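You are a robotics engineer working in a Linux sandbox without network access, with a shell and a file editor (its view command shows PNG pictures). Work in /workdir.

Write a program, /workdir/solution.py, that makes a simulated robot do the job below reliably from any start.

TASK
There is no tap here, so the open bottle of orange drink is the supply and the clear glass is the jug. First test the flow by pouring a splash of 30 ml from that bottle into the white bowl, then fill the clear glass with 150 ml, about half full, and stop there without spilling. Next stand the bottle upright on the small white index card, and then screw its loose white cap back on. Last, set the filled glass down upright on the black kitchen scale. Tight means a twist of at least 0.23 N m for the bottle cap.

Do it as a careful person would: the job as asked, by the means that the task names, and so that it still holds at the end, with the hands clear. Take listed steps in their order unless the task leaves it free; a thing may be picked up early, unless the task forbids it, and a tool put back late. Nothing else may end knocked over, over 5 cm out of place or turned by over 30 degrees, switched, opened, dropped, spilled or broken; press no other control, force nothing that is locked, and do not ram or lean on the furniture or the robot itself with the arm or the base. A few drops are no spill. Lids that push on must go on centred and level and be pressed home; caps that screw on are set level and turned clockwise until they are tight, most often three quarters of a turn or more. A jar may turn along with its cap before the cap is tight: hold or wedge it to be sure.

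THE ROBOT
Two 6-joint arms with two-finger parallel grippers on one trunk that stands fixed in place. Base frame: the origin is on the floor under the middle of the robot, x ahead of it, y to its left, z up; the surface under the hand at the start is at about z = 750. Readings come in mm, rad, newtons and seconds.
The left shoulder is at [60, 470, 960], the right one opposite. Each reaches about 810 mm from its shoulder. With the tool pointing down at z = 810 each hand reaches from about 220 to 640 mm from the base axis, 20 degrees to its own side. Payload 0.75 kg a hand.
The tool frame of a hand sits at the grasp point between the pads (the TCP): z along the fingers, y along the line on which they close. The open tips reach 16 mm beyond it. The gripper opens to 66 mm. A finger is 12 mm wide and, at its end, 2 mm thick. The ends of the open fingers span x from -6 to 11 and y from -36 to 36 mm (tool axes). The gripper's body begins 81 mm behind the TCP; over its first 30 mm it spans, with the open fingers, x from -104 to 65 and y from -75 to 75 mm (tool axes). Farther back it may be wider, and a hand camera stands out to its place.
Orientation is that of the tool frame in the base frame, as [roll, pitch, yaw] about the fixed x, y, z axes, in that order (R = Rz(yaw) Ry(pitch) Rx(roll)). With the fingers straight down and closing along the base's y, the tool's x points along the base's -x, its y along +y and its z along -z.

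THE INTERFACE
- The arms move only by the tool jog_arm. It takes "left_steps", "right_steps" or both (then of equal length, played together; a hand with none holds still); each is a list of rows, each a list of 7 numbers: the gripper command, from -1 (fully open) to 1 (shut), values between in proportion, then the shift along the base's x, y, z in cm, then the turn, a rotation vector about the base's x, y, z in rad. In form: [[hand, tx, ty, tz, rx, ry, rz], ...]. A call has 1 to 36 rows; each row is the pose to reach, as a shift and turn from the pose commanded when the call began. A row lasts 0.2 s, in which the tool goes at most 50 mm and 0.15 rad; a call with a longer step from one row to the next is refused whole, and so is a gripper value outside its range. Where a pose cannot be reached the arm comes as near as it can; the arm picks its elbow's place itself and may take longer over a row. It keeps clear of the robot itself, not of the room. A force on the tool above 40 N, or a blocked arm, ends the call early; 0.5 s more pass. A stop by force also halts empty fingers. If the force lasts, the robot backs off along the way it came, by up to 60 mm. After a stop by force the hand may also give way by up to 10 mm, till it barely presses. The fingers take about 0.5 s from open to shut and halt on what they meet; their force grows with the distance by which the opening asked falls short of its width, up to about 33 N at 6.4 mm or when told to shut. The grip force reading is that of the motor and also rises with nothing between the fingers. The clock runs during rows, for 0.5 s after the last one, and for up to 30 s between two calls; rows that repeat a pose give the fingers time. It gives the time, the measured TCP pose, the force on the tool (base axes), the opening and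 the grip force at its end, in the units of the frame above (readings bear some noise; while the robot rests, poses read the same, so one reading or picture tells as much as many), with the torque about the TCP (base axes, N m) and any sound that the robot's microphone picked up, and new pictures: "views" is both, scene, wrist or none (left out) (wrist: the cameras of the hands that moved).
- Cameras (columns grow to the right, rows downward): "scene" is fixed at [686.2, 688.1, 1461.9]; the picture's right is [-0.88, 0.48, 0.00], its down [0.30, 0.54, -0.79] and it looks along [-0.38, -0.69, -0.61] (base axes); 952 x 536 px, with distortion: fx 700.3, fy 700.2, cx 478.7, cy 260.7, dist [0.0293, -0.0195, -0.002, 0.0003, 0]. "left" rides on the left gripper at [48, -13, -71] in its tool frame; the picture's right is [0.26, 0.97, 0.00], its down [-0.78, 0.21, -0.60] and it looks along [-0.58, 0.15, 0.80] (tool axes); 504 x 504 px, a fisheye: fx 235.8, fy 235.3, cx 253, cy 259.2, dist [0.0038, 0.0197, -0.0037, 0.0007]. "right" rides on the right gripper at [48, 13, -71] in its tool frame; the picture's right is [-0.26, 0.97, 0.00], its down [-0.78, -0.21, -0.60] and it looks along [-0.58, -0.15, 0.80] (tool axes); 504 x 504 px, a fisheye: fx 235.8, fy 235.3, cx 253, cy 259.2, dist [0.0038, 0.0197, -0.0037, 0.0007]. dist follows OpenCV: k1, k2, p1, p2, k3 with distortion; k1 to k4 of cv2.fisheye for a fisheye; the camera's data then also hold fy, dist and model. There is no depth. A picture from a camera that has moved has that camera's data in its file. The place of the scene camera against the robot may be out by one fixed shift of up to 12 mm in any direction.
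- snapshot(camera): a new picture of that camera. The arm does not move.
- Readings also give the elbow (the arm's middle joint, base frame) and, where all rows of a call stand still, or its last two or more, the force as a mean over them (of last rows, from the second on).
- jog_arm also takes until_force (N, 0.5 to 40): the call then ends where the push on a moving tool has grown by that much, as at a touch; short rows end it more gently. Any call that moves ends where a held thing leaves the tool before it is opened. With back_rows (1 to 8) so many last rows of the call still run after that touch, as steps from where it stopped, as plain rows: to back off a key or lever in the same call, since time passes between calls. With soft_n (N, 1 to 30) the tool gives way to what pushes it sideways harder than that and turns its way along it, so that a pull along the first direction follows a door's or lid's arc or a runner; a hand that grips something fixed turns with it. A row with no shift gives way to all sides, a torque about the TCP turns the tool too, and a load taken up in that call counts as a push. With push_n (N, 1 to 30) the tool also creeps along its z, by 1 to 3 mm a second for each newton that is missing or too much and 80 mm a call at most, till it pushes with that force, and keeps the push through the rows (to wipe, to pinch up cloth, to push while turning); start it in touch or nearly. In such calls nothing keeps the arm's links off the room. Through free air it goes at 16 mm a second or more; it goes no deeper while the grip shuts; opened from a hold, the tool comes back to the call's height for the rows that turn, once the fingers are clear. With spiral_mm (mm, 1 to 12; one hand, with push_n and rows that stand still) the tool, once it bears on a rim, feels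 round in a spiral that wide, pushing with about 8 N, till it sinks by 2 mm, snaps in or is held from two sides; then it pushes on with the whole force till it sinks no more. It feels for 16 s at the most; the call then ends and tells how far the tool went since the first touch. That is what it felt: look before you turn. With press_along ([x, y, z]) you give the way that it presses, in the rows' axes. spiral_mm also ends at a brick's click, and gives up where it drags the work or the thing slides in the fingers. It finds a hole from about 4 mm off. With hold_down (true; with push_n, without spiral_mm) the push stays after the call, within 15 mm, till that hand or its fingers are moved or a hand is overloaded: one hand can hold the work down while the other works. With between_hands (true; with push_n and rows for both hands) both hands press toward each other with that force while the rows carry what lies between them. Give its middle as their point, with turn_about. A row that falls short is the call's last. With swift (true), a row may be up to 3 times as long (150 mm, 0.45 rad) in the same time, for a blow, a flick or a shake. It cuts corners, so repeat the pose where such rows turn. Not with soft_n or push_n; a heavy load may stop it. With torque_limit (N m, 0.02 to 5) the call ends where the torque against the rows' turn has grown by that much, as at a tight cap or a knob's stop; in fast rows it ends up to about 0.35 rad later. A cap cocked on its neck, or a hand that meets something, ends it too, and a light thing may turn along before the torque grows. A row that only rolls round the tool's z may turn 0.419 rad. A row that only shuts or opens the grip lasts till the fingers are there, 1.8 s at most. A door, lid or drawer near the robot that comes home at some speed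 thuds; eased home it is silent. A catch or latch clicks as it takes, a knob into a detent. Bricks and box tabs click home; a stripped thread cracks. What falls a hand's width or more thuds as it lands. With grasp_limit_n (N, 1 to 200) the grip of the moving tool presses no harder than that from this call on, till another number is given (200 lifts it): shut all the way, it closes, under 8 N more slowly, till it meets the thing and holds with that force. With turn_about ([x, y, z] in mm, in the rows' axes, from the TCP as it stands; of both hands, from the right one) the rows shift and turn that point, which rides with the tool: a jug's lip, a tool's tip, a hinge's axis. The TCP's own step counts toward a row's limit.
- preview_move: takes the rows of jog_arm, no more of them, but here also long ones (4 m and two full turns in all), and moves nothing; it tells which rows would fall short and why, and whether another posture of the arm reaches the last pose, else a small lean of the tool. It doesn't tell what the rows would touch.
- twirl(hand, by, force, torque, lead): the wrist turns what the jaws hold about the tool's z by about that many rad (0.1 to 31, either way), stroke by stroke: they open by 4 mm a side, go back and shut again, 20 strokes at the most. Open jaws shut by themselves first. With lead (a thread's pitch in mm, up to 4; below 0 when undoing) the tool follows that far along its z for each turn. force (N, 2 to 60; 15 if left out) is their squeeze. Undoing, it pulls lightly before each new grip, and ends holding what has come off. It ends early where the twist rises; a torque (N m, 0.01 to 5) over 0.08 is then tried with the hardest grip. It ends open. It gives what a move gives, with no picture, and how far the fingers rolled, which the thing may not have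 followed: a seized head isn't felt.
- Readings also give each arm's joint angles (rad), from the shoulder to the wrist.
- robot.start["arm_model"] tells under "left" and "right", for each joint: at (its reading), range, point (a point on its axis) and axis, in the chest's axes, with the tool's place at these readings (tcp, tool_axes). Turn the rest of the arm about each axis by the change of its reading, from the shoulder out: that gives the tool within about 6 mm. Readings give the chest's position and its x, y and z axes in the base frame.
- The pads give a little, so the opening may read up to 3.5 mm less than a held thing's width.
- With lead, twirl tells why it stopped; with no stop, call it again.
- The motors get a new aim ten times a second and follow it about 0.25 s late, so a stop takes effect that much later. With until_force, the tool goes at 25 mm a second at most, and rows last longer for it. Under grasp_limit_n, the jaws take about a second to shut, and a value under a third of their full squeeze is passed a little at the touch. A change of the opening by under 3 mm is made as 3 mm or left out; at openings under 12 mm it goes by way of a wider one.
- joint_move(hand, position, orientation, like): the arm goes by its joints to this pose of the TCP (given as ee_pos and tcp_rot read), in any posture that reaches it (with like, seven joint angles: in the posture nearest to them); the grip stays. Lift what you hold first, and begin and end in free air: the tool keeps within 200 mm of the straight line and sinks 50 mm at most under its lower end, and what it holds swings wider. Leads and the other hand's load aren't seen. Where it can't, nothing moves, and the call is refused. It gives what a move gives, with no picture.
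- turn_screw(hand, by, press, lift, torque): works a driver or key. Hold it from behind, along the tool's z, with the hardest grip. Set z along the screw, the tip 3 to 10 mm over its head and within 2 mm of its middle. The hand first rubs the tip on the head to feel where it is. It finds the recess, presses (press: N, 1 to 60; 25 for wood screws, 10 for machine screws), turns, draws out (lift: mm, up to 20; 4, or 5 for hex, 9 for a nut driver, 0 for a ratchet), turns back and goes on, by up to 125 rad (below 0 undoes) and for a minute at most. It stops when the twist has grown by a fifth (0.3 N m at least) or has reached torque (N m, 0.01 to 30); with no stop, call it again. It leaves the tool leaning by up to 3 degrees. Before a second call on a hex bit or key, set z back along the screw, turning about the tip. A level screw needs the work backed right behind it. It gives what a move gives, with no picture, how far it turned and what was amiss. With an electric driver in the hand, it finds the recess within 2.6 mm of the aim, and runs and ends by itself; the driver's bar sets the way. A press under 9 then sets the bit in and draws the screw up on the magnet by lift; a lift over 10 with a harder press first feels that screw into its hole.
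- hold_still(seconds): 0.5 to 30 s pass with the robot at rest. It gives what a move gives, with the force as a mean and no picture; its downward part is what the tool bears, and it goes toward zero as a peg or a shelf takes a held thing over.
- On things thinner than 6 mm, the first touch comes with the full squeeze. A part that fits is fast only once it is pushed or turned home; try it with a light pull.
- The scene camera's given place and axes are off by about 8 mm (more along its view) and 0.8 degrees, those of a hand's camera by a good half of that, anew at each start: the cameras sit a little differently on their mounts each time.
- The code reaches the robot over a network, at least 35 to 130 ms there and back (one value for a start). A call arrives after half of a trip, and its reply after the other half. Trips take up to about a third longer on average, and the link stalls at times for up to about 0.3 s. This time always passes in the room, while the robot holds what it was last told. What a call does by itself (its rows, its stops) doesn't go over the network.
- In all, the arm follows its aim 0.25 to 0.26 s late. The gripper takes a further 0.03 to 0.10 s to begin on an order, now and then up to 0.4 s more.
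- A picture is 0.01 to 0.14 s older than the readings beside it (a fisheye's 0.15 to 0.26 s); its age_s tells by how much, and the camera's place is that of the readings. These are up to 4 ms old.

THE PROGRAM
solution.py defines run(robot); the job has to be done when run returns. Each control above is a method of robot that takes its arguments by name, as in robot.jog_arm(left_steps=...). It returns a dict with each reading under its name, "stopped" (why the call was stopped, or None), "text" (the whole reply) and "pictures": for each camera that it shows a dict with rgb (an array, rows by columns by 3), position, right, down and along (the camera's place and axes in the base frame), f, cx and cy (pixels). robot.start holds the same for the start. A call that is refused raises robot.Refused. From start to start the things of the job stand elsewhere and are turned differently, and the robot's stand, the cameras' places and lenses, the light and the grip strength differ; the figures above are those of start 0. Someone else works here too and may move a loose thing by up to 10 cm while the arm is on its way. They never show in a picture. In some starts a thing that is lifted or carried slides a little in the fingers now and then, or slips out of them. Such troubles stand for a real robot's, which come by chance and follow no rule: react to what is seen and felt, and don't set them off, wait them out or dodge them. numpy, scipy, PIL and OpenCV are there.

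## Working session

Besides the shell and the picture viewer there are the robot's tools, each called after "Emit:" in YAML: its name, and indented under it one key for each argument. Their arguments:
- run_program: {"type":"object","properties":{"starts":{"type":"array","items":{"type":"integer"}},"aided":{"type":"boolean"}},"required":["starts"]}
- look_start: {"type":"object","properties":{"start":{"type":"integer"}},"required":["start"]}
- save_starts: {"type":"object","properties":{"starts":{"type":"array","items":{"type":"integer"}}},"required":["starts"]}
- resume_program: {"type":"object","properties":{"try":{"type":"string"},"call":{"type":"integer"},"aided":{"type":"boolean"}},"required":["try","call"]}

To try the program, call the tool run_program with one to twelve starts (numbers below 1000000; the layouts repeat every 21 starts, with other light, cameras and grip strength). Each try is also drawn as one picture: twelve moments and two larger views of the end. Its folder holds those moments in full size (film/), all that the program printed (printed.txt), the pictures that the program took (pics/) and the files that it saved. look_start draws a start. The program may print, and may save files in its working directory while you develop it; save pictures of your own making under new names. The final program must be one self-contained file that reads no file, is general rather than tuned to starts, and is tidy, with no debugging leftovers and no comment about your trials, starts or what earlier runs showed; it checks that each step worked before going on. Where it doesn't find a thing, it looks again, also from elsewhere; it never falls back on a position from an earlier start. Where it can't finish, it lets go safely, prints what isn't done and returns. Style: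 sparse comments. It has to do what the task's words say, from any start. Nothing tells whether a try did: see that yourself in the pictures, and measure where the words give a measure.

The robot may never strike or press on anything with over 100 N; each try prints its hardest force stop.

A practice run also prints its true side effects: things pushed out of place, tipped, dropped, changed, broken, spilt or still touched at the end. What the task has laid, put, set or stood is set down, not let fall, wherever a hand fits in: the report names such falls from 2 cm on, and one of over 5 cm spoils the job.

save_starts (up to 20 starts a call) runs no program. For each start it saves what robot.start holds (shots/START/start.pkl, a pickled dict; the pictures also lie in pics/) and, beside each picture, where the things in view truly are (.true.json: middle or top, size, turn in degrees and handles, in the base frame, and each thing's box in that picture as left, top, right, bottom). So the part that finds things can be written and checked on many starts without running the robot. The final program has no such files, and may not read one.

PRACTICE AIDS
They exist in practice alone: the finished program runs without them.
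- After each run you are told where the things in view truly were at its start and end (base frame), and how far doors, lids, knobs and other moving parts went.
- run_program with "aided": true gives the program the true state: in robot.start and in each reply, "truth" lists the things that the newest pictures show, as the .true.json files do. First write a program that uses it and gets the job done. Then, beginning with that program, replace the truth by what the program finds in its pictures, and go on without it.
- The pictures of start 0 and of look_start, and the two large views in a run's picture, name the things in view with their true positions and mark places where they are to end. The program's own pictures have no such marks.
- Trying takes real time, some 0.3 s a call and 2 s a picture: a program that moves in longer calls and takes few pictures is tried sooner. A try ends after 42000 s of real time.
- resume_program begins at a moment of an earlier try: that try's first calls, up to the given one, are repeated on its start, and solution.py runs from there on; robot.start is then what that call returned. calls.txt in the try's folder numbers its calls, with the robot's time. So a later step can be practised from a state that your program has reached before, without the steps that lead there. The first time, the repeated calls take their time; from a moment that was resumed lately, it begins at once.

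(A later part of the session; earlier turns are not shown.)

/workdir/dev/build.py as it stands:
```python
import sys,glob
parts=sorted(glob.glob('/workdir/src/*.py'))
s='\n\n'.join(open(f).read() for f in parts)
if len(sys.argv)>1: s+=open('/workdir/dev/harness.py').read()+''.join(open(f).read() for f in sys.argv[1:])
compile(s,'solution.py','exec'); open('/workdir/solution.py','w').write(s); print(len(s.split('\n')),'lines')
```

```bash
cd /workdir; cat src/d_job.py
```

```text
class Job:
    # Hand, its place, its yaw and pitch, and the spot on the table that it then overlooks.
    VIEWS = [('left', (400, 280, 1090), (-1.2, 1.5), (430, 230)), ('right', (360, -160, 1090), (0.8, 1.2), (440, -80)),
             ('left', (420, 170, 1090), (-1.2, 1.2), (430, 80)), ('right', (420, -240, 1090), (1.2, 1.3), (450, -170)),
             ('left', (310, 200, 1070), (-1.2, 1.35), (370, 110)), ('left', (480, 400, 1090), (-0.6, 1.5), (430, 380))]
    SURE = {'bottle': 0.72, 'bowl': 0.75, 'glass': 0.75, 'cap': 0.85, 'card': 0.8, 'scale': 0.7}
    BODIES = {'bottle': [(36, 150), (20, 204)], 'glass': [(40, 92)], 'bowl': [(75, 68)]}
    CARRY = TABLE + 310
    TWIST = 0.4

    def __init__(self, robot):
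        self.bot = Bot(robot)
        self.left, self.right = self.bot.left, self.bot.right
        self.eyes = {arm: Eye(arm) for arm in (self.left, self.right)}
        self.place, self.yaw = {}, {}
        self.hold = None
        self.bottle_weight = 4.4
        self.orders = [(BOWL, 30, 2.5, 5), (GLASS, 150, 10, 8)]
        self.card_up, self.empty_glass = UP, None
        self.to_left = np.zeros(3)

    def note(self, shape, seen):
        self.place[shape.name], self.yaw[shape.name] = seen.level, seen.yaw

    def survey(self, shapes, arms):
        """Look over the table from one place after another, until these things are found."""
        best, used = {}, set()
        known = self.place.get(shapes[0].name)
        for name, p, angles, spot in sorted(self.VIEWS, key=lambda view: 0 if known is None else span(view[3], known)):
            arm = getattr(self.bot, name)
            wanted = [shape for shape in shapes if best.get(shape.name, 0) < self.SURE[shape.name]]
            if wanted and arm in arms:
                arm.travel(arm.inverse(np.array(p, float), tool(*angles)))
                used.add(arm)
                view = self.eyes[arm].look()
                for shape in wanted:
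                    seen = view.find(shape, spot, 260)
                    if seen and seen.score > best.get(shape.name, self.SURE[shape.name] - 0.15):
                        best[shape.name] = seen.score
                        self.note(shape, seen)
        for arm in used - {arms[0]}:
            arm.park()
        for shape in shapes:
            if shape.name not in best:
                raise Trouble(f'the {shape.name} was not found')

    def sight(self, arm, shape, radius, view=None):
        """Look for a thing near its last known place."""
        seen = (view or self.eyes[arm].look()).find(shape, self.place[shape.name], radius)
        if not seen or seen.score < self.SURE[shape.name] - 0.2:
            return None
        self.note(shape, seen)
        return seen

    def approach(self, arm, shape, pose, stations):
        """Near a thing by way of stations (so far back, so far up), looking at each.

        pose(place) gives the hand's offset from the thing and its orientation. Gives the pose and the true vertical.
        """
        for _ in range(5):
            offset, R = pose(self.place[shape.name])
            up = UP
            for index, (back, rise) in enumerate(stations):
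                expected = self.place[shape.name]
                p = expected + offset - R[:, 2] * back + UP * rise
                if index:
                    arm.line(p, tilt_to(up) @ R, within=2.5)
                else:
                    arm.travel(arm.inverse(p, R))
                    start = arm.p
                seen = self.sight(arm, shape, 30 if index else 130)
                if not seen or span(seen.level, expected) > (22 if index else 45):
                    break
                up = seen.up + up * (index > 0)
                up /= np.linalg.norm(up)
            else:
                return seen.level + offset, tilt_to(up) @ R, up
            arm.line(start)
            if not seen:
                self.survey([shape], [arm])
        raise Trouble(f'the {shape.name} could not be approached')

    def room(self, arm, p, R, *others):
        """The gap between the hand and the nearest of these standing things."""
        return min(arm.room(p, R, self.place[name], radius, TABLE + top) for name in others for radius, top in self.BODIES[name])

    def gap(self, p, radius, *others):
        """The gap between a thing carried low and the nearest of these standing things, as far as it matters."""
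        return min(30, *(span(p, self.place[name]) - radius - self.BODIES[name][0][0] for name in others))

    def side_on(self, arm, place, rise=1.5, depth=9.0, askew=0.5, pitch=0.06):
        """A level hand, camera on top, with the fingertips round the bottle's axis; best turned outward by askew."""
        def pose(turn):
            R = tool(arm.bearing(place) - arm.side * turn, pitch, np.pi)
            return UP * rise - depth * R[:, 2], R

        def merit(turn):
            offset, R = pose(turn)
            gap = min(self.room(arm, place + offset - back * R[:, 2], R, 'glass', 'bowl') for back in (0, 25, 50))
            return min(gap, 25) - 10 * abs(turn - askew) - max(arm.reach(place + offset, R) - Arm.EASY_REACH, 0)

        return pose(max(np.arange(askew / 2, 1.2, 0.05), key=merit))

    def from_above(self, arm, p, others, steepest, reach, roll=0.0):
        """The steepest orientation that reaches this point, clear of the standing things."""
        def turned(angles):
            return tool(arm.bearing(p) - arm.side * angles[0], angles[1], roll)

        def merit(angles):
            R = turned(angles)
            if not (arm.can(p, R, reach) and arm.can(p - R[:, 2] * 110, R)):
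                return -1e3
            gap = min(self.room(arm, p - R[:, 2] * back, R, *others) for back in (0, 55, 110))
            return min(gap, 30) + 12 * angles[1] - 5 * abs(angles[0])

        turns = np.arange(0.4 if roll else -1.5, 1.51, 0.15)
        angles = max(((turn, pitch) for turn in turns for pitch in np.arange(steepest, 0.5, -0.07)), key=merit)
        if merit(angles) == -1e3:
            raise Trouble(f'the {arm.name} hand cannot reach {np.round(p).tolist()}')
        return turned(angles)

    def carry(self, arm, take, use):
        """Take a thing and do something with it, gripping anew if it slides in the fingers or slips out."""
        for _ in range(7):
            try:
                try:
                    take(arm)
                    return use()
                except Slid:
                    self.put_back()
            except Lost:
                if span(self.hold.place, self.hold.origin[0]) > 60:
                    self.place[self.hold.shape.name] = at(self.hold.place, TABLE + self.hold.shape.height)
                arm.release()
                arm.line(arm.p + UP * 50)
        raise Trouble('the thing would not stay in the fingers')

    def set_down(self, p):
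        """Lower what is held until it stands, which should be with the hand at about this place, and let go."""
        arm = self.hold.arm
        arm.held_width -= 5
        arm.line(p + UP * 14, step=14, within=3)
        if not arm.lower(p[2] - 35):
            raise Trouble('nothing took the weight of the held thing')
        arm.release(arm.opening + 10)
        if self.hold.shape is GLASS:
            arm.set_opening(30)
            arm.line(arm.p + UP * 50, step=12)
        else:
            arm.set_opening(66)
            arm.line(arm.p - arm.R[:, 2] * 70 + UP * 45)

    def put_back(self):
        hold = self.hold
        p, R = hold.origin
        hold.arm.held_width -= 5
        hold.inspect()
        hold.arm.line(at(p, max(hold.arm.p[2], p[2] + 35)), hold.upright(R), step=20, within=6)
        self.set_down(p + UP * hold.slide)

    def take_bottle(self, arm):
        """Take the bottle by its neck and lift it off the table."""
        for _ in range(4):
            p, R, up = self.approach(arm, BOTTLE, lambda place: self.side_on(arm, place), [(100, 80), (45, 5), (0, 0)])
            if np.linalg.norm(p - arm.p) > 1.5:
                arm.line(p, R, within=2)
            if 33 < arm.set_opening(0) < 43:
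                hold = self.hold = Hold(self.eyes[arm], BOTTLE, self.place['bottle'], up)
                if hold.seen and hold.point[0] > -7 and 1 < hold.point[2] < 11:
                    arm.held_width, arm.load = 34.8, self.bottle_weight
                    arm.pick_up(42)
                    return self.check_bottle()
            arm.release()
            arm.line(arm.p - arm.R[:, 2] * 60)
        raise Trouble('the bottle could not be gripped')

    def check_bottle(self):
        if self.hold.inspect() and (self.hold.point[0] < -9.5 or self.hold.point[2] > 15):
            raise Slid('the bottle has slid')

    def hoist_bottle(self):
        self.hold.arm.hoist(self.CARRY, lambda p: self.gap(p, 36, 'glass', 'bowl'))
        self.check_bottle()

    def watch_glass(self, spout):
        """Put the right camera beside the glass, as high as the drink is to rise and as near as it can come."""
        arm = self.right

        def pose(place):
            for away in range(90, 260, 10):
                for turn in (0.3, 0.45, 0.6):
                    yaw = arm.bearing(place) + turn
                    p, R = place - away * heading(yaw) - UP * 38, tool(yaw, 0.6)
                    if arm.can(p, R, 535) and arm.room_to(p, R, *spout.pose(1.5)) > 45:
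                        return p, R
            raise Trouble('the glass cannot be watched')

        p, R = pose(spout.place)
        arm.travel(arm.inverse(p + UP * 175, R))
        for rise in (175, 135, 205):
            arm.line(p + UP * rise, R)
            seen = self.eyes[arm].look().find(GLASS, spout.place, 55)
            if seen and seen.score > 0.55:
                p, R = pose(seen.level)
                arm.line(p + UP * 50, tilt_to(seen.up) @ R, step=18)
                arm.line(p, tilt_to(seen.up) @ R, step=8, within=2.5)
                return GlassGauge(self.eyes[arm], seen.level, seen.up)
        raise Trouble('the right camera does not find the glass')

    def pour_into(self, spout, *order):
        for _ in range(3):
            spout.arrive()
            self.place[spout.shape.name] = spout.place
            gauge = BowlGauge(spout) if spout.shape is BOWL else self.watch_glass(spout)
            done = spout.aim() and spout.pour(gauge, *order)
            spout.leave()
            self.right.park()
            if done:
                return
        raise Trouble(f'the {spout.shape.name} was not filled')

    def pour_all(self):
        self.hoist_bottle()
        spout = None
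        try:
            for shape, *order in list(self.orders):
                spout = Spout(self.hold, shape, self.place[shape.name])
                self.pour_into(spout, *order)
                self.orders.pop(0)
                self.left.load = self.bottle_weight = self.bottle_weight - 0.01 * order[0]
        finally:
            if spout and self.left.opening > 25:
                self.left.held_width -= 5
                spout.leave()
                spout.sweep(0, (spout.ASIDE, spout.ASIDE))
            self.right.park()
        self.put_back()
        if not self.sight(self.left, BOTTLE, 40):
            self.survey([BOTTLE], [self.left])

    def pour(self):
        self.survey([BOTTLE, BOWL, GLASS], [self.left, self.right])
        self.carry(self.left, self.take_bottle, self.pour_all)
        self.left.park()

    def spot_on_card(self):
        """The card's middle, or so far along the card that the left hand can reach the bottle to hold it."""
        shifts = sorted(((along, across, 0) for along in range(-28, 29) for across in range(-4, 5)), key=np.linalg.norm)
        spots = self.place['card'] + shifts @ rot_z(self.yaw['card']).T
        return min(spots, key=lambda spot: max(span(spot + self.to_left, self.left.shoulder), 797))

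    def stand_bottle(self):
        arm, seen_by_left = self.right, self.place['bottle']

        def over_card(card):
            offset, R = self.side_on(arm, at(card, TABLE + 187))
            return offset + UP * 187, R

        def take(arm):
            self.card_up = self.approach(arm, CARD, over_card, [(70, 50)])[2]
            self.take_bottle(arm)
            if span(seen_by_left, self.place['bottle']) < 40 and span(seen_by_left, self.place['card']) > 70:
                self.to_left = at(seen_by_left - self.place['bottle'], 0)

        for _ in range(3):
            self.carry(arm, take, self.onto_card)
            view = self.eyes[arm].look()
            if self.sight(arm, BOTTLE, 40, view) and self.on_card(view.hide(self.place['bottle'], UP, *BOTTLE_RINGS)):
                return
        raise Trouble('the bottle does not stand on the card')

    def on_card(self, view):
        """Whether the bottle stands on the card. It hides much of it, so a poor fit counts only where the card is expected."""
        card = self.place['card']
        seen = view.polish(CARD, view.refine(CARD, card, self.yaw['card']), card, 30)
        if seen.score > 0.5:
            self.note(CARD, seen)
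        else:
            self.sight(self.right, CARD, 130, view)
        along, across, _ = rot_z(-self.yaw['card']) @ (self.place['bottle'] - self.place['card'])
        return abs(along) < 40 and abs(across) < 17

    def onto_card(self):
        arm, hold, spot = self.right, self.hold, self.spot_on_card()
        way = [arm.p + (spot - arm.p) * u for u in np.linspace(0.3, 1, 8)]
        if arm.burden(arm.q) > 565 or min(self.gap(p, 36, 'glass') for p in way) < 12:
            self.hoist_bottle()
        R = self.side_on(arm, at(spot, TABLE + 187))[1]
        # The loaded hand droops, which swings the bottle's foot back.
        ahead = 6 * R[:, 2]
        arm.line(at(spot + ahead - R @ hold.point, arm.p[2]), hold.upright(R, self.card_up), step=18)
        self.check_bottle()
        self.place['bottle'] = at(spot, spot[2] + 185)
        self.set_down(at(spot + ahead - R @ hold.point, hold.origin[0][2] + hold.slide))

    def cap_pitch(self):
        """The steepest pitch at which the right hand can turn the cap on the bottle."""
        arm, p = self.right, self.place['bottle'] + UP * 28
        for pitch in np.arange(np.pi / 2, 0.55, -0.05):
            R = tool(arm.bearing(p) + 0.75, pitch)
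            if arm.can(p, R, 535) and arm.can(p - R[:, 2] * 50, R, 550):
                return pitch
        raise Trouble('the right hand cannot reach the top of the bottle')

    def cap_grip(self, R):
        """From the middle of the cap's top to the hand, with the fingertips 3 mm short of the cap's lower edge."""
        return at(-R @ [5, 0, 10], -12 - (R @ [11, 0, 16])[2])

    def take_cap(self, arm):
        def pose(place):
            R = self.from_above(arm, place, ['bottle', 'glass'], self.cap_pitch(), 535)
            return self.cap_grip(R), R

        for _ in range(4):
            p, R, up = self.approach(arm, CAP, pose, [(110, 0), (25, 10)])
            arm.line(p + UP * 8, R, step=10, within=2)
            arm.line(p, R, step=4, within=2)
            if 36 < arm.set_opening(0) < 44:
                self.hold = Hold(self.eyes[arm], CAP, self.place['cap'], up)
                arm.held_width = arm.opening
                arm.line(arm.p + UP * 25, step=8)
                return arm.line(arm.p - arm.R[:, 2] * 60)
            arm.release()
            arm.line(arm.p - arm.R[:, 2] * 60)
        raise Trouble('the cap could not be gripped')

    def hold_bottle(self):
        """The left fingertips take the bottle's shoulder; the farther it stands, the lower, where it is wider.

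        Gives the place of the ring by the left arm's readings.
        """
        arm, seen_by_right = self.left, self.place['bottle']

        def pose(place):
            far = span(place, arm.shoulder)
            lower = np.clip(1.7 * (far - 806), 0, 25)
            return self.side_on(arm, place, -19 - lower, max(10, far - 789), 0.2, 0.06 + lower / 200)

        self.place['bottle'] = seen_by_right + self.to_left
        back = max(60.0, span(self.place['bottle'], arm.shoulder) - 750)
        _, _, up = self.approach(arm, BOTTLE, pose, [(back + 50, 100), (back, 35)])
        for _ in range(3):
            offset, R = pose(self.place['bottle'])
            p = self.place['bottle'] + offset
            if np.linalg.norm(p - arm.p) < 6:
                break
            (arm.stretch if arm.reach(p, R) > arm.EASY_REACH else arm.line)(p, tilt_to(up) @ R)
            self.sight(arm, BOTTLE, 20)
        self.clamp_pose, self.clamp_width = arm.q, arm.set_opening(0)
        if self.clamp_width < 38:
            arm.release()
        ring, self.place['bottle'] = self.place['bottle'], seen_by_right
        return ring

    def renew_clamp(self):
        """The bottle's sloping shoulder works the left fingers upward; take it lower again."""
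        arm = self.left
        if self.clamp_width < 38 or arm.opening > self.clamp_width - 4:
            return
        arm.release()
        for _ in range(3):
            if np.linalg.norm(arm.p - arm.forward(self.clamp_pose)[0]) > 3:
                arm.swing(self.clamp_pose, 0.02, lean=1)
        if arm.set_opening(0) < 38:
            self.clamp_width = 0.0
            arm.release()

    def stroke_yaws(self, pitch, ring):
        """The yaws from and to which the right hand can turn the cap beside the left hand."""
        arm, p = self.right, self.place['bottle'] + UP * 28
        for least in (8, 3, -2):
            runs = [[]]
            for yaw in arm.bearing(p) + np.arange(-0.8, 1.1, 0.1):
                R = tool(yaw, pitch)
                if arm.can(p, R) and arm.room_to(ring + UP * 24 + self.cap_grip(R), R, self.left.p, self.left.R) > least:
                    runs[-1].append(yaw)
                else:
                    runs.append([])
            yaws = max(runs, key=len)
            if len(yaws) > 5:
                return yaws[-1], max(yaws[0], yaws[-1] - 1.4)
        raise Trouble('there is no room to turn the cap')

    def over_neck(self, R):
        """Bring the cap to just above the neck. Gives the height of the ring."""
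        arm, hold = self.right, self.hold
        ring = self.place['bottle']
        for _ in range(4):
            arm.line(ring + UP * 40 - R @ hold.point, R, step=8, within=1.5)
            view = self.eyes[arm].look()
            hold.inspect(view)
            up = arm.R @ hold.axis
            seen = view.hide(hold.place, up, (21, 0), (21, -15)).held(NECK, ring, up, 0.01)
            if seen.score > 0.4:
                ring = seen.place + (up - UP) * 40
                if span(ring, hold.place) < 2:
                    break
        return ring[2]

    def off_neck(self):
        """The way from the cap to the neck, on whose lip it rests."""
        arm, hold = self.right, self.hold
        view, up = self.eyes[arm].look(), arm.R @ hold.axis
        hold.inspect(view)
        if self.cocked(view, hold.place, up):
            arm.line(arm.p + UP * 25, step=8, within=6)
            raise Slid('the cap has turned in the fingers')
        seen = view.hide(hold.place, up, (21, 0), (21, -15)).held(NECK, hold.place - 32.5 * up, up, 0.01, 0.3)
        return at(seen.place + 32.5 * up - hold.place, 0) * (seen.score > 0.35)

    def cocked(self, view, top, up):
        level = view.held(CAP, top, up, 0.02)
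        free = view.held(CAP, level.place, up, 0.2)
        return free.score > level.score + 0.1 and free.up @ up < np.cos(0.17)

    def seat_cap(self, ring):
        """Set the cap onto the neck, where its top is 23 mm above the ring; on the lip it would be 32."""
        arm, hold = self.right, self.hold
        pitch = np.arcsin(-hold.origin[1][2, 2])
        first, last = self.stroke_yaws(pitch, ring)
        R = hold.upright(tool(last, pitch))
        self.approach(arm, BOTTLE, lambda place: (-R @ [25, 0, 75], R), [(0, 0)])
        seated = self.over_neck(hold.upright(R)) + 25
        for _ in range(8):
            before = arm.p
            arm.lower(before[2] - 32, 3.0)
            if hold.place[2] < seated:
                return first - last
            seated = max(seated, hold.place[2] - 6)
            goal = at(before + self.off_neck(), arm.p[2] + 6)
            arm.line(at(arm.p, goal[2]), step=6, within=4)
            arm.line(goal, step=6, within=1.2)
        raise Trouble('the cap did not go onto the neck')

    def tighten_cap(self, stroke):
        """Turn the cap stroke by stroke. The hand's error differs between the two ends of a stroke, so both are measured."""
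        arm, top, final = self.right, self.hold.place, self.right.R
        initial = rot_z(stroke) @ final
        turned = 0.0

        def sighted(R):
            arm.line(top + self.cap_grip(R) + UP * 18, R, within=3)
            seen = self.eyes[arm].look().held(CAP, top, R @ self.hold.axis, 0.02)
            return seen.place if seen.score > 0.5 else top

        for _ in range(int(10 / stroke) + 3):
            arm.release(58)
            arm.line(arm.p + UP * 18, step=10, within=6)
            self.renew_clamp()
            if not turned:
                top = end = sighted(final)
            top = sighted(initial)
            if not turned:
                shift = end - top
            arm.line(top + self.cap_grip(initial), initial, step=6, within=2)
            if not 36 < arm.set_opening(0) < 44:
                continue
            # Toward the end the bottle is pressed onto the card as well, and more so if it has gone round.
            press, twist = (3.0, self.TWIST) if turned < 3.3 else (12.0, self.TWIST) if turned < 6 else (26.0, 0.7 * self.TWIST)
            start = arm.R
            path = arm.straight(top + at(shift, -0.5) + self.cap_grip(final), final, 25, 0.05, np.zeros(3))
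            stopped = arm.follow(path[:1] * 2 + path, press=press, torque_limit=twist)
            gained = -rotvec(arm.R @ start.T)[2]
            turned += gained
            if stopped and 'torque' in stopped and gained < 0.3 and turned > 3:
                return turned
        raise Trouble('the cap did not get tight')

    def cap_bottle(self):
        def screw_on():
            self.right.park()
            self.tighten_cap(self.seat_cap(self.hold_bottle()))

        self.carry(self.right, self.take_cap, screw_on)
        self.right.release()
        self.right.line(self.right.p + UP * 40, within=8)
        self.right.park()
        self.left.release()
        self.left.draw_in(min(520, self.left.reach(self.left.p, self.left.R) - 40))
        self.left.park()

    def on_rim(self, place):
        """A hand that pinches the glass's wall at one side."""
        R = self.from_above(self.left, place, ['bottle', 'bowl'], 1.4, 510, np.pi)
        side = np.sign((self.left.shoulder - place) @ R[:, 1])
        return R @ [-5, 38 * side, -6] + UP * 20 * R[2, 2], R

    def take_glass(self, arm):
        self.approach(arm, SCALE, lambda place: self.on_rim(place + UP * 92), [(90, 190)])
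        arm.set_opening(30)
        for _ in range(4):
            p, R, up = self.approach(arm, GLASS, self.on_rim, [(90, 60), (0, 45)])
            arm.line(p + UP * 36, R, step=10, within=2.5)
            arm.line(p, R, step=8, within=2.5)
            if arm.set_opening(0) < 12:
                self.hold = Hold(self.eyes[arm], GLASS, self.place['glass'], up)
                arm.held_width, arm.load = 0.0, 4.2
                arm.pick_up(35)
                if self.hold.inspect() and self.hold.slide < 9:
                    return
                self.put_back()
            else:
                arm.release(30)
                arm.line(arm.p + UP * 50, step=12)
        raise Trouble('the glass could not be gripped')

    def onto_scale(self):
        arm, hold = self.left, self.hold
        arm.hoist(hold.origin[0][2] + 60, lambda p: self.gap(p, 80, 'bowl', 'bottle'))
        for _ in range(3):
            scale, R = self.place['scale'], hold.origin[1]
            R = hold.upright(rot_z(arm.bearing(scale) - arm.bearing(hold.origin[0])) @ R)
            arm.line(at(scale - R @ hold.point, arm.p[2]), R, step=14, turn=0.05)
            hold.inspect()
            seen = hold.view((41, 0), (37, -92)).find(SCALE, scale, 110)
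            if not seen or seen.score < self.SURE['scale'] or span(seen.level, scale) < 20:
                break
            self.note(SCALE, seen)
        self.place['glass'] = hold.place
        self.set_down(at(arm.p, hold.origin[0][2] + 18 + hold.slide))

    def weigh_glass(self):
        self.carry(self.left, self.take_glass, self.onto_scale)
        seen = self.sight(self.left, GLASS._replace(height=110), 40)
        if not seen or span(seen.level, self.place['scale']) > 45:
            raise Trouble('the glass does not stand on the scale')
```

```bash
cd /workdir; cat src/b_vision.py; cat dev/off.py; cat dev/sheet.py; cat dev/trace2.py
```

```text
Edge = namedtuple('Edge', 'points tangents layer contrast width')
Shape = namedtuple('Shape', 'name outline size height yaws')
Seen = namedtuple('Seen', 'place up yaw score level')


def circle(radius, z, count, layer, contrast, width=0.0, arc=np.pi):
    """With a width, a line that is brighter than both sides; without, an area that is brighter than what is round it.

    A negative contrast means darker. The arc reaches so far to either side of -x.
    """
    a = np.pi + arc * ((2 * np.arange(count) + 1) / count - 1)
    return Edge(np.c_[radius * np.cos(a), radius * np.sin(a), 0 * a + z], np.c_[-np.sin(a), np.cos(a), 0 * a], layer, contrast, width)


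def strokes(ends, count, layer, contrast):
    """Straight edges, each given by its two ends, with the area on their left."""
    u = (np.arange(count)[:, None] + 0.5) / count
    ends = np.array(ends, float)
    points = [a + (b - a) * u for a, b in ends]
    tangents = [(b - a) / np.linalg.norm(b - a) + 0 * u for a, b in ends]
    return Edge(np.vstack(points), np.vstack(tangents), layer, contrast, 0.0)


def rectangle(x, y, corner, count, layer, contrast):
    a, b = x - corner, y - corner
    ends = [[(x, -b, 0), (x, b, 0)], [(a, y, 0), (-a, y, 0)], [(-x, b, 0), (-x, -b, 0)], [(-a, -y, 0), (a, -y, 0)]]
    return strokes(ends, count, layer, contrast)


def flanks(radius, low, high, away, count, layer, contrast):
    """The two sides of an upright cylinder, seen from so far along -x."""
    x = -radius * min(radius / away, 0.9)
    y = np.sqrt(radius ** 2 - x ** 2)
    return strokes([[(x, -y, low), (x, -y, high)], [(x, y, high), (x, y, low)]], count, layer, contrast)


def bottle_outline(away):
    """The pale ring on the neck, the label's upper edge, its orange band and the drink near the foot."""
    return [circle(19.4, 0, 40, 'white', 0.08, 4.0), circle(35, -48.5, 12, 'white', -0.15, arc=0.7),
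            flanks(35, -99, -87, away, 4, 'drink', 0.12), flanks(35, -175, -150, away, 6, 'drink', 0.12)]


BOTTLE = Shape('bottle', bottle_outline, 30, 187, None)
BOTTLE_RINGS = (22, 0), (36, -44), (36, -187)
NECK = Shape('neck', lambda away: bottle_outline(away)[:1], 20, 187, [0])
CAP = Shape('cap', lambda away: [circle(20.0, 0, 36, 'white', 0.18)], 20, 15, [0])
BOWL = Shape('bowl', lambda away: [circle(74.5, 0, 48, 'white', 0.2)], 75, 68, [0])
GLASS = Shape('glass', lambda away: [circle(37.5, 0, 56, 'bright', -0.08, 2.0)], 30, 92, [0])
CARD = Shape('card', lambda away: [rectangle(63.5, 38, 4, 10, 'white', 0.2)], 55, 2, np.arange(20) * np.pi / 20)
SCALE = Shape('scale', lambda away: [rectangle(85, 110, 22, 12, 'bright', -0.2)], 100, 18, np.arange(20) * np.pi / 20)


class View:
    """One picture of a hand's camera."""

    def __init__(self, picture, centre, axes, tcp=None, hidden=()):
        self.lens, self.centre, self.axes, self.tcp = picture, centre, axes, tcp
        self.rgb = cv2.GaussianBlur(picture['rgb'].astype(np.float32), (0, 0), 0.6)
        red, green, _ = cv2.split(self.rgb)
        self.layers = {'white': self.rgb.min(2) + 8, 'bright': self.rgb.max(2) + 8,
                       'drink': 0.25 + np.clip((red - green) / (red + green + 16), 0.1, 0.6)}
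        rows, columns = red.shape
        self.clear = np.zeros((rows, columns), np.uint8)
        cv2.circle(self.clear, (columns // 2, rows // 2), int(0.495 * columns), 1, -1)
        self.clear[[0, -1]] = self.clear[:, [0, -1]] = 0
        for corners in hidden:
            cv2.fillPoly(self.clear, [self.project(corners).round().astype(np.int32)], 0)
        self.clear = cv2.erode(self.clear, np.ones((5, 5), np.uint8))

    def hide(self, place, up, *rings):
        """Leave out what lies behind a round thing, given by the radii and heights of its rings."""
        points = np.vstack([circle(radius, z, 24, None, 0).points for radius, z in rings]) @ tilt_to(up).T + place
        cv2.fillPoly(self.clear, [cv2.convexHull(self.project(points).round().astype(np.int32))], 0)
        return self

    def project(self, points):
        x, y, z = np.moveaxis((points - self.centre) @ self.axes, -1, 0)
        radius = np.hypot(x, y) + 1e-9
        angle = np.arctan2(radius, z)
        scale = angle * np.polyval([*self.lens['dist'][::-1], 1], np.minimum(angle, 1.4) ** 2) / radius
        return np.stack([self.lens['cx'] + self.lens['f'] * scale * x, self.lens['cy'] + self.lens['fy'] * scale * y], -1)

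    def standing(self, place, up, points):
        """The pixels of points on a thing at this levelled place."""
        return self.project(self.tcp + (place + points - self.tcp) @ tilt_to(up).T)

    def sample(self, layer, pixels):
        flat = pixels.reshape(-1, 2)
        values = map_coordinates(layer, [flat[:, 1], flat[:, 0]], order=int(layer.dtype != np.uint8), mode='nearest')
        return values.reshape(pixels.shape[:-1])

    def trace(self, points, tangents):
        """Pixels of an outline's points, and the directions to its area."""
        pixels = self.project(points)
        along = self.project(points + 0.5 * tangents) - pixels
        return pixels, along[..., ::-1] * [1, -1] / np.linalg.norm(along, axis=-1, keepdims=True)

    def gap(self, edge, distance):
        return 1.3 + 0.62 * edge.width * self.lens['f'] / distance

    def response(self, edge, pixels, inward, gap):
        """1 where the picture shows this edge with its usual contrast."""
        layer = self.layers[edge.layer]
        inside, outside = self.sample(layer, pixels + gap * inward), self.sample(layer, pixels - gap * inward)
        if not edge.width:
            return (inside - outside) / (inside + outside) / edge.contrast
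        middle = sum(self.sample(layer, pixels + k * gap * inward) for k in (-0.3, 0, 0.3)) / 3
        sides = np.stack([(middle - side) / (middle + side) / edge.contrast for side in (inside, outside)])
        return 0.75 * sides.min(0) + 0.25 * sides.max(0)

    def candidates(self, shape, near, radius, count):
        """The likeliest places and turns of a thing that stands on the table."""
        near = at(near, TABLE + shape.height)
        distance = np.linalg.norm(near - self.centre)
        step = max(0.13 * shape.size, 2.2 * distance / self.lens['f'])
        sight = (near - self.centre) / distance
        frame = tilt_to(sight)
        across, depths = np.arange(-radius - 25, radius + 25, step), np.arange(-radius - 25, radius + 25, 0.07 * distance)
        places = near + np.stack(np.meshgrid(across, across, depths), -1).reshape(-1, 3) @ frame.T
        slack = 20 + 0.06 * np.hypot(*(places - self.centre).T[:2])
        places = places[(np.hypot(*(places - near).T[:2]) < radius + 0.04 * distance) & (np.abs(places[:, 2] - near[2]) < slack)]
        places = places[np.linalg.norm(places - self.centre, axis=1) > 0.5 * distance]
        if not len(places):
            return []
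        facing = np.arctan2(*(places - self.centre).T[1::-1])
        edges = shape.outline(span(near, self.centre))
        maps = [self.edge_maps(edge, distance, int(round(0.6 * step * self.lens['f'] / distance))) for edge in edges]
        best, turns = np.zeros(len(places)), np.zeros(len(places))
        for yaw in [facing] if shape.yaws is None else [np.full(1, yaw) for yaw in shape.yaws]:
            spin, total, seen = Rotation.from_euler('z', yaw).as_matrix().transpose(0, 2, 1), 0.0, 0.0
            for edge, stack in zip(edges, maps):
                pixels, inward = self.trace(places[:, None] + edge.points[::2] @ spin, edge.tangents[::2] @ spin)
                u, v = np.moveaxis(np.clip(pixels.round().astype(int), 0, np.array(self.clear.shape[::-1]) - 1), -1, 0)
                sector = np.round(np.arctan2(inward[..., 1], inward[..., 0]) * len(stack) / (2 * np.pi)).astype(int)
                total = total + (stack[sector % len(stack), v, u] * self.clear[v, u]).sum(1)
                seen = seen + (0.4 + 0.6 * self.clear[v, u]).sum(1)
            turns = np.where(total / seen > best, yaw, turns)
            best = np.maximum(best, total / seen)
        found, pixels = [], self.project(places)
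        for _ in range(count):
            i = int(np.argmax(best))
            if best[i] > 0.2:
                found.append((places[i], turns[i]))
            best[np.linalg.norm(pixels - pixels[i], axis=1) < 0.22 * shape.size * self.lens['f'] / distance] = 0
        return found

    def edge_maps(self, edge, distance, slack):
        layer, gap, maps = self.layers[edge.layer], self.gap(edge, distance) + 0.4, []
        for angle in np.arange(16) * np.pi / 8:
            inside, outside = [cv2.warpAffine(layer, np.array([[1, 0, k * np.cos(angle)], [0, 1, k * np.sin(angle)]]),
                                              layer.shape[::-1], borderMode=cv2.BORDER_REPLICATE) for k in (-gap, gap)]
            if edge.width:
                value = np.minimum(*[(layer - side) / (layer + side) / edge.contrast for side in (inside, outside)])
            else:
                value = (inside - outside) / (inside + outside) / edge.contrast
            maps.append(cv2.dilate(np.clip(value, 0, 1), np.ones((2 * slack + 1, 2 * slack + 1), np.uint8)))
        return np.array(maps)

    def settle(self, edges, posed, start, spread, ranges):
        """Fit the numbers that place some edges; posed(numbers, points) gives the points in the base frame."""
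        numbers, spread = np.array(start, float), np.array(spread, float)
        points = np.vstack([edge.points for edge in edges])
        for reach in ranges:
            offsets = np.arange(-reach, reach + 0.01, 0.25)
            targets, normals, strength, visible = [], [], [], []
            for edge in edges:
                here = posed(numbers, edge.points)
                pixels, inward = self.trace(here, posed(numbers, edge.points + edge.tangents) - here)
                gap = self.gap(edge, np.linalg.norm(here - self.centre, axis=1))[:, None, None]
                value = self.response(edge, pixels[:, None] + offsets[:, None] * inward[:, None], inward[:, None], gap)
                pick = np.argmax(value * (1 - 0.3 * (offsets / reach) ** 2), 1)
                targets.append(pixels + offsets[pick, None] * inward)
                normals.append(inward)
                strength.append(np.clip(value[np.arange(len(pick)), pick], 0, 1))
                visible.append(self.sample(self.clear, pixels))
            targets, normals, strength, visible = map(np.concatenate, (targets, normals, strength, visible))

            def misses(trial):
                return ((self.project(posed(trial, points)) - targets) * normals).sum(1)

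            for _ in range(4):
                miss = misses(numbers)
                weight = strength * visible / 0.9 / np.sqrt(1 + (miss / (0.25 * reach + 0.3)) ** 2)
                slopes = np.array([(misses(numbers + 1e-4 * row) - miss) * 1e4 for row in np.diag(spread)]).T
                matrix = np.vstack([slopes * weight[:, None], np.eye(len(spread))])
                numbers -= spread * np.linalg.lstsq(matrix, np.r_[miss * weight, numbers / spread], rcond=None)[0]
        support = strength * visible * (np.abs(misses(numbers)) < 0.8 * ranges[-1])
        return numbers, float(support.sum() / (0.25 + 0.75 * visible).sum())

    def refine(self, shape, place, yaw):
        """Fit a standing thing, allowing for the camera being tilted against its readings."""
        def posed(numbers, points):
            spot = at(place[:2] + numbers[:2], TABLE + shape.height + numbers[2])
            turn = np.arctan2(*(spot - self.centre)[1::-1]) if shape.yaws is None else yaw + numbers[5]
            return self.centre + (points @ rot_z(turn).T + spot - self.centre) @ rot([*numbers[3:5], 0]).T

        size = shape.size * self.lens['f'] / np.linalg.norm(place - self.centre)
        ranges = [round(max(k * size, least)) for k, least in ((0.16, 4), (0.1, 3), (0.05, 2), (0.03, 2))]
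        start = [0, 0, place[2] - TABLE - shape.height, 0, 0, 0]
        free = shape.yaws is not None and len(shape.yaws) > 1
        edges = shape.outline(span(place, self.centre))
        numbers, score = self.settle(edges, posed, start, [300, 300, 8, 0.045, 0.045, 1 if free else 1e-3], ranges)
        found, tilt = posed(numbers, np.zeros((1, 3)))[0], rot([*numbers[3:5], 0])
        distance = np.linalg.norm(found - self.centre)
        odd = (numbers[2] / (18 + 0.04 * distance)) ** 4 + (np.hypot(*numbers[3:5]) / 0.2) ** 4
        odd += (np.linalg.norm(found - place) / (0.4 * distance)) ** 4
        if shape is CAP:
            top = self.sample(self.layers['white'], self.project(posed(numbers, np.vstack([k * edges[0].points for k in (0.2, 0.45, 0.7)]))))
            odd += (top.std() / top.mean() / 0.2) ** 4
        return Seen(found, tilt[:, 2], yaw + numbers[5], score / (1 + odd), self.tcp + tilt.T @ (found - self.tcp))

    def find(self, shape, near, radius):
        fits = [self.refine(shape, *candidate) for candidate in self.candidates(shape, near, radius, 6)]
        return self.polish(shape, max(fits, key=lambda fit: fit.score), near, radius + 40) if fits else None

    def polish(self, shape, best, near, radius):
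        for shift in np.vstack([np.eye(3), -np.eye(3)]) * 0.25 * shape.size:
            fit = self.refine(shape, best.place + shift, best.yaw)
            if fit.score > best.score + 0.02 and span(fit.place, near) < radius:
                best = fit
        return best

    def held(self, shape, place, up, lean, rise=8.0):
        """Fit a thing near the hand that is about at this place, give or take rise, and leans from up by about lean."""
        ahead = place - self.centre - up * ((place - self.centre) @ up)
        away = np.linalg.norm(ahead)
        frame = np.stack([ahead / away, np.cross(up, ahead / away), up], 1)

        def posed(numbers, points):
            return place + numbers[:3] + points @ (frame @ rot([*numbers[3:], 0])).T

        fits = [self.settle(shape.outline(away), posed, [*shift, 0, 0], [8, 8, rise, lean, lean], [9, 6, 4, 3, 2])
                for shift in np.vstack([np.zeros(3), 5 * frame.T, -5 * frame.T, -10 * up, -15 * up])]
        numbers, score = max(fits, key=lambda fit: fit[1])
        return Seen(place + numbers[:3], frame @ rot([*numbers[3:], 0])[:, 2], 0.0, score, place + numbers[:3])


class Eye:
    """A hand's camera. It finds its true place on the hand from the outline of the fingers."""

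    def __init__(self, arm):
        self.arm = arm
        picture = arm.bot.state['pictures'][arm.name]
        self.place = arm.R.T @ (np.array(picture['position']) - arm.p)
        self.axes = arm.R.T @ np.array([picture['right'], picture['down'], picture['along']], float).T
        self.given = self.place, self.axes
        self.backlit = [picture['rgb']]

    def finger(self, side, top, inner):
        """The corners of a fingertip, and points so far back along its two outer edges."""
        y = self.arm.opening / 2
        upper, lower = np.array([11, side * (y + 1.25), 16]), np.array([1, side * y, 16])
        return (upper + np.outer(top, [0.193, 0.457 * side, -1]), lower + np.outer(inner, [-0.364, 0.1 * side, -1]))

    def calibrate(self, picture):
        self.backlit.append(picture['rgb'])
        view, ends = View({**picture, 'rgb': np.max(self.backlit, 0)}, *self.given), []
        for side in (-1, 1):
            top, inner = self.finger(side, [2, 24], [36, 2, 0])
            ends += [pair[::-side] for pair in (inner[:2], inner[2] + [[2, 0, 0], [8, 0, 0]], top)]
        edge = strokes(ends, 10, 'bright', -0.25)
        grid = np.arange(-15, 15.1, 1.5)
        shifts = np.stack(np.meshgrid(grid, grid, grid[::2]), -1).reshape(-1, 3)
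        pixels, inward = view.trace(edge.points[::2] - shifts[:, None], edge.tangents[::2])
        shift = shifts[np.argmax(np.clip(view.response(edge, pixels, inward, 2.5), 0, 2).mean(1))]
        numbers, score = view.settle([edge], lambda k, points: view.centre + (points - k[:3] - view.centre) @ rot(k[3:]),
                                     [*shift, 0, 0, 0], [6, 6, 6, 0.005, 0.005, 0.005], [5, 3, 2])
        if score > 0.7:
            self.place, self.axes = view.centre + numbers[:3], rot(numbers[3:]) @ view.axes
        return score

    def view(self, picture):
        arm = self.arm
        if len(self.backlit) < 4 and arm.opening > 64:
            self.calibrate(picture)
        p, R, hidden = arm.p, arm.R, []
        for side in (-1, 1):
            top, inner = self.finger(side, np.linspace(80, 0, 9), np.linspace(0, 95, 9))
            hidden.append(p + np.vstack([top, inner, [-10, 150 * side, -80]]) @ R.T)
        return View(picture, p + R @ self.place, R @ self.axes, p, hidden)

    def look(self):
        return self.view(self.arm.bot.call('snapshot', camera=self.arm.name)['pictures'][self.arm.name])


class Hold:
    """How a round thing sits in a hand: the middle of its top ring and its axis, in the tool's frame."""

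    def __init__(self, eye, shape, place, up):
        arm = self.arm = eye.arm
        self.eye, self.shape, self.origin = eye, shape, (arm.p, arm.R)
        self.point, self.axis = arm.R.T @ (place - arm.p), arm.R.T @ up
        self.seen = self.inspect()
        self.first, self.up = self.point, arm.R @ self.axis

    @property
    def place(self):
        return self.arm.p + self.arm.R @ self.point

    @property
    def slide(self):
        return float((self.first - self.point) @ self.axis)

    def inspect(self, view=None):
        arm = self.arm
        seen = (view or self.eye.look()).held(self.shape, self.place, arm.R @ self.axis, 0.08 if self.shape is BOTTLE else 0.03)
        if seen.score > 0.42:
            axis = arm.R.T @ seen.up * [1, self.shape is GLASS, 1]
            self.point, self.axis = arm.R.T @ (seen.place - arm.p), axis / np.linalg.norm(axis)
        return seen.score > 0.42

    def view(self, *rings):
        """A new picture without the held thing, whose shape is given as for View.hide."""
        return self.eye.look().hide(self.place, self.arm.R @ self.axis, *rings)

    def upright(self, R, up=None):
        """The orientation near this one in which the thing is as upright as it stood, or along up."""
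        up = rot_z(rotvec(R @ self.origin[1].T)[2]) @ self.up if up is None else up
        return Rotation.align_vectors([up], [R @ self.axis])[0].as_matrix() @ R
import sys,pickle,json,glob,numpy as np,cv2
sys.path.insert(0,'/workdir/dev')
exec('\n\n'.join(open(f).read() for f in sorted(glob.glob('/workdir/src/*.py'))))
NAMES = dict(bottle='sports drink bottle', cap='bottle cap', card='index card', bowl='cereal bowl', glass='tumbler', scale='kitchen scale')
class Fake:
    Refused=KeyError
    def __init__(s,n): s.start=pickle.load(open(f'/workdir/shots/{n}/start.pkl','rb'))
def layout(n):
    out={}
    for m in (n,(n+21)%42):
      for f in glob.glob(f'/workdir/shots/{m}/pics/*.true.json'):
        for t in json.load(open(f))['things']:
            for k,v in NAMES.items():
                if t['name']==v and t['centre'][0]<720: out.setdefault(k,np.array(t['centre']+[np.radians(t['yaw'])]))
    return out
def calls(run):
    out=[]
    with open(f'/workdir/runs/{run}/calls.pkl','rb') as f:
        for _ in range(100000):
            try: out.append(pickle.load(f))
            except Exception: break
    return out
def decoded(p): return {**p,'rgb':cv2.imdecode(p['rgb'],1)}
SH=dict(bottle=BOTTLE,bowl=BOWL,glass=GLASS,cap=CAP,card=CARD,scale=SCALE)
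np.set_printoptions(linewidth=200,suppress=True,precision=2)
def views(run):
    """yields (entry, eye, view, bot) for every hand picture of a run"""
    f=Fake.__new__(Fake); n=int(run.split('start')[-1]); import os
    f.start=pickle.load(open(f'/workdir/runs/{run}/start.pkl' if os.path.exists(f'/workdir/runs/{run}/start.pkl') else f'/workdir/shots/{n}/start.pkl','rb'))
    b=Bot(f); eyes={a.name:Eye(a) for a in (b.left,b.right)}
    for i,e in enumerate(calls(run)):
        b.state.update(e); e['i']=i
        for h,p in e['pictures'].items():
            if h in eyes: yield e,eyes[h],eyes[h].view(decoded(p)),b
def tr(e,n):
    t=e['truth'].get(NAMES['bottle' if n=='neck' else n]); return None if t is None else np.array(t['centre'],float)
def posedpts(v,shape,s):
    T=Rotation.align_vectors([s.up],[UP])[0].as_matrix(); yaw=np.arctan2(*(s.place-v.centre)[1::-1]) if shape.yaws is None else s.yaw
    return np.vstack([s.place+e.points@(T@rot_z(yaw)).T for e in shape.outline(span(s.place,v.centre))])
def crop(v,P,text='',size=300,margin=1.5,Q=None):
    uv=v.project(P); c=(uv.min(0)+uv.max(0))/2; h=max(np.ptp(uv,axis=0).max()/2*margin,25); k=size/2/h
    im=v.lens['rgb'][:,:,::-1].copy(); im[v.clear==0]//=2
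    im=cv2.warpAffine(im,np.array([[k,0,size/2-k*c[0]],[0,k,size/2-k*c[1]]]),(size,size),flags=cv2.INTER_CUBIC)
    for p in uv: cv2.circle(im,tuple(((p-c)*k+size/2).round().astype(int)),1,(0,255,0),-1)
    for p in ([] if Q is None else v.project(Q)): cv2.circle(im,tuple(((p-c)*k+size/2).round().astype(int)),1,(255,0,255),-1)
    cv2.putText(im,text,(3,14),0,.45,(0,255,255),1); return im
def sheet(ims,cols,out):
    ims=list(ims)
    while len(ims)%cols: ims.append(np.zeros_like(ims[0]))
    cv2.imwrite(out,np.vstack([np.hstack(ims[i:i+cols]) for i in range(0,len(ims),cols)]))
# usage: sheet.py out scale cols run:tag,tag ...   (tag '*' = all)
exec(open('/workdir/dev/off.py').read())
out,sc,cols=sys.argv[1],float(sys.argv[2]),int(sys.argv[3]); ims=[]
for a in sys.argv[4:]:
    pat,tags=a.split(':')
    for run in sorted(glob.glob('/workdir/runs/'+pat),key=lambda s:int(s.split('start')[-1])):
        run=run.split('/')[-1]
        for i,e in enumerate(calls(run)):
            for c,p in e['pictures'].items():
                if tags=='*' or e['tag'] in tags.split(',') or str(i) in tags.split(','):
                    im=decoded(p)['rgb'][:,:,::-1]; im=cv2.resize(im,(int(504*sc),int(504*sc)),interpolation=cv2.INTER_AREA if sc<1 else cv2.INTER_CUBIC)
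                    cv2.putText(im,f"{run.split('start')[-1]} {e['tag']} #{i}",(3,14),0,.5,(0,255,255),1); ims.append(im)
while len(ims)%cols: ims.append(np.zeros_like(ims[0]))
cv2.imwrite(out,np.vstack([np.hstack(ims[i:i+cols]) for i in range(0,len(ims),cols)]))
# usage: trace2.py run hand first last [thing]
exec(open('/workdir/dev/off.py').read())
run,h=sys.argv[1:3]; f=Fake.__new__(Fake); f.start=pickle.load(open(f'/workdir/runs/{run}/start.pkl','rb')); b=Bot(f); a=getattr(b,h); C=calls(run)
np.set_printoptions(precision=1)
for i,e in list(enumerate(C))[int(sys.argv[3]):int(sys.argv[4]) or None]:
    b.state.update(e)
    if e['control']=='snapshot': continue
    t=[e['truth'].get(NAMES[n]) for n in sys.argv[5:]]
    print(i,e['tag'][:8],'%.1f'%e['t'],a.p,'r%.0f'%a.reach(a.p,a.R),'q',(1000*a.q[1:3]).round().astype(int),'F',a.read('ft_force').round().astype(int),'T',(100*a.read('wrist_torque')).round().astype(int),'g',a.opening,e[h+'_grip_force'],(e['stopped'] or '')[:60],*[f"{[int(v) for v in x['centre']]} y{x['yaw']:.0f} t{x.get('tilt')}" for x in t if x])
```

```bash
cd /workdir; python3 dev/build.py dev/log.py dev/f5.py; tail -5 solution.py
```

```text
1551 lines
    WATCH[:] = ['bottle', 'cap']
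    j.cap_bottle(); log('CAPPED', told('bottle', 'cap', 'card'))
    WATCH[:] = ['glass']
    j.survey([SCALE], [L, Rr]); j.weigh_glass(); shot(j.bot, 'left', 'WEIGH'); log('WEIGHED', told('glass', 'scale')); L.park()
def run(robot): watched(go, robot, 150)
```

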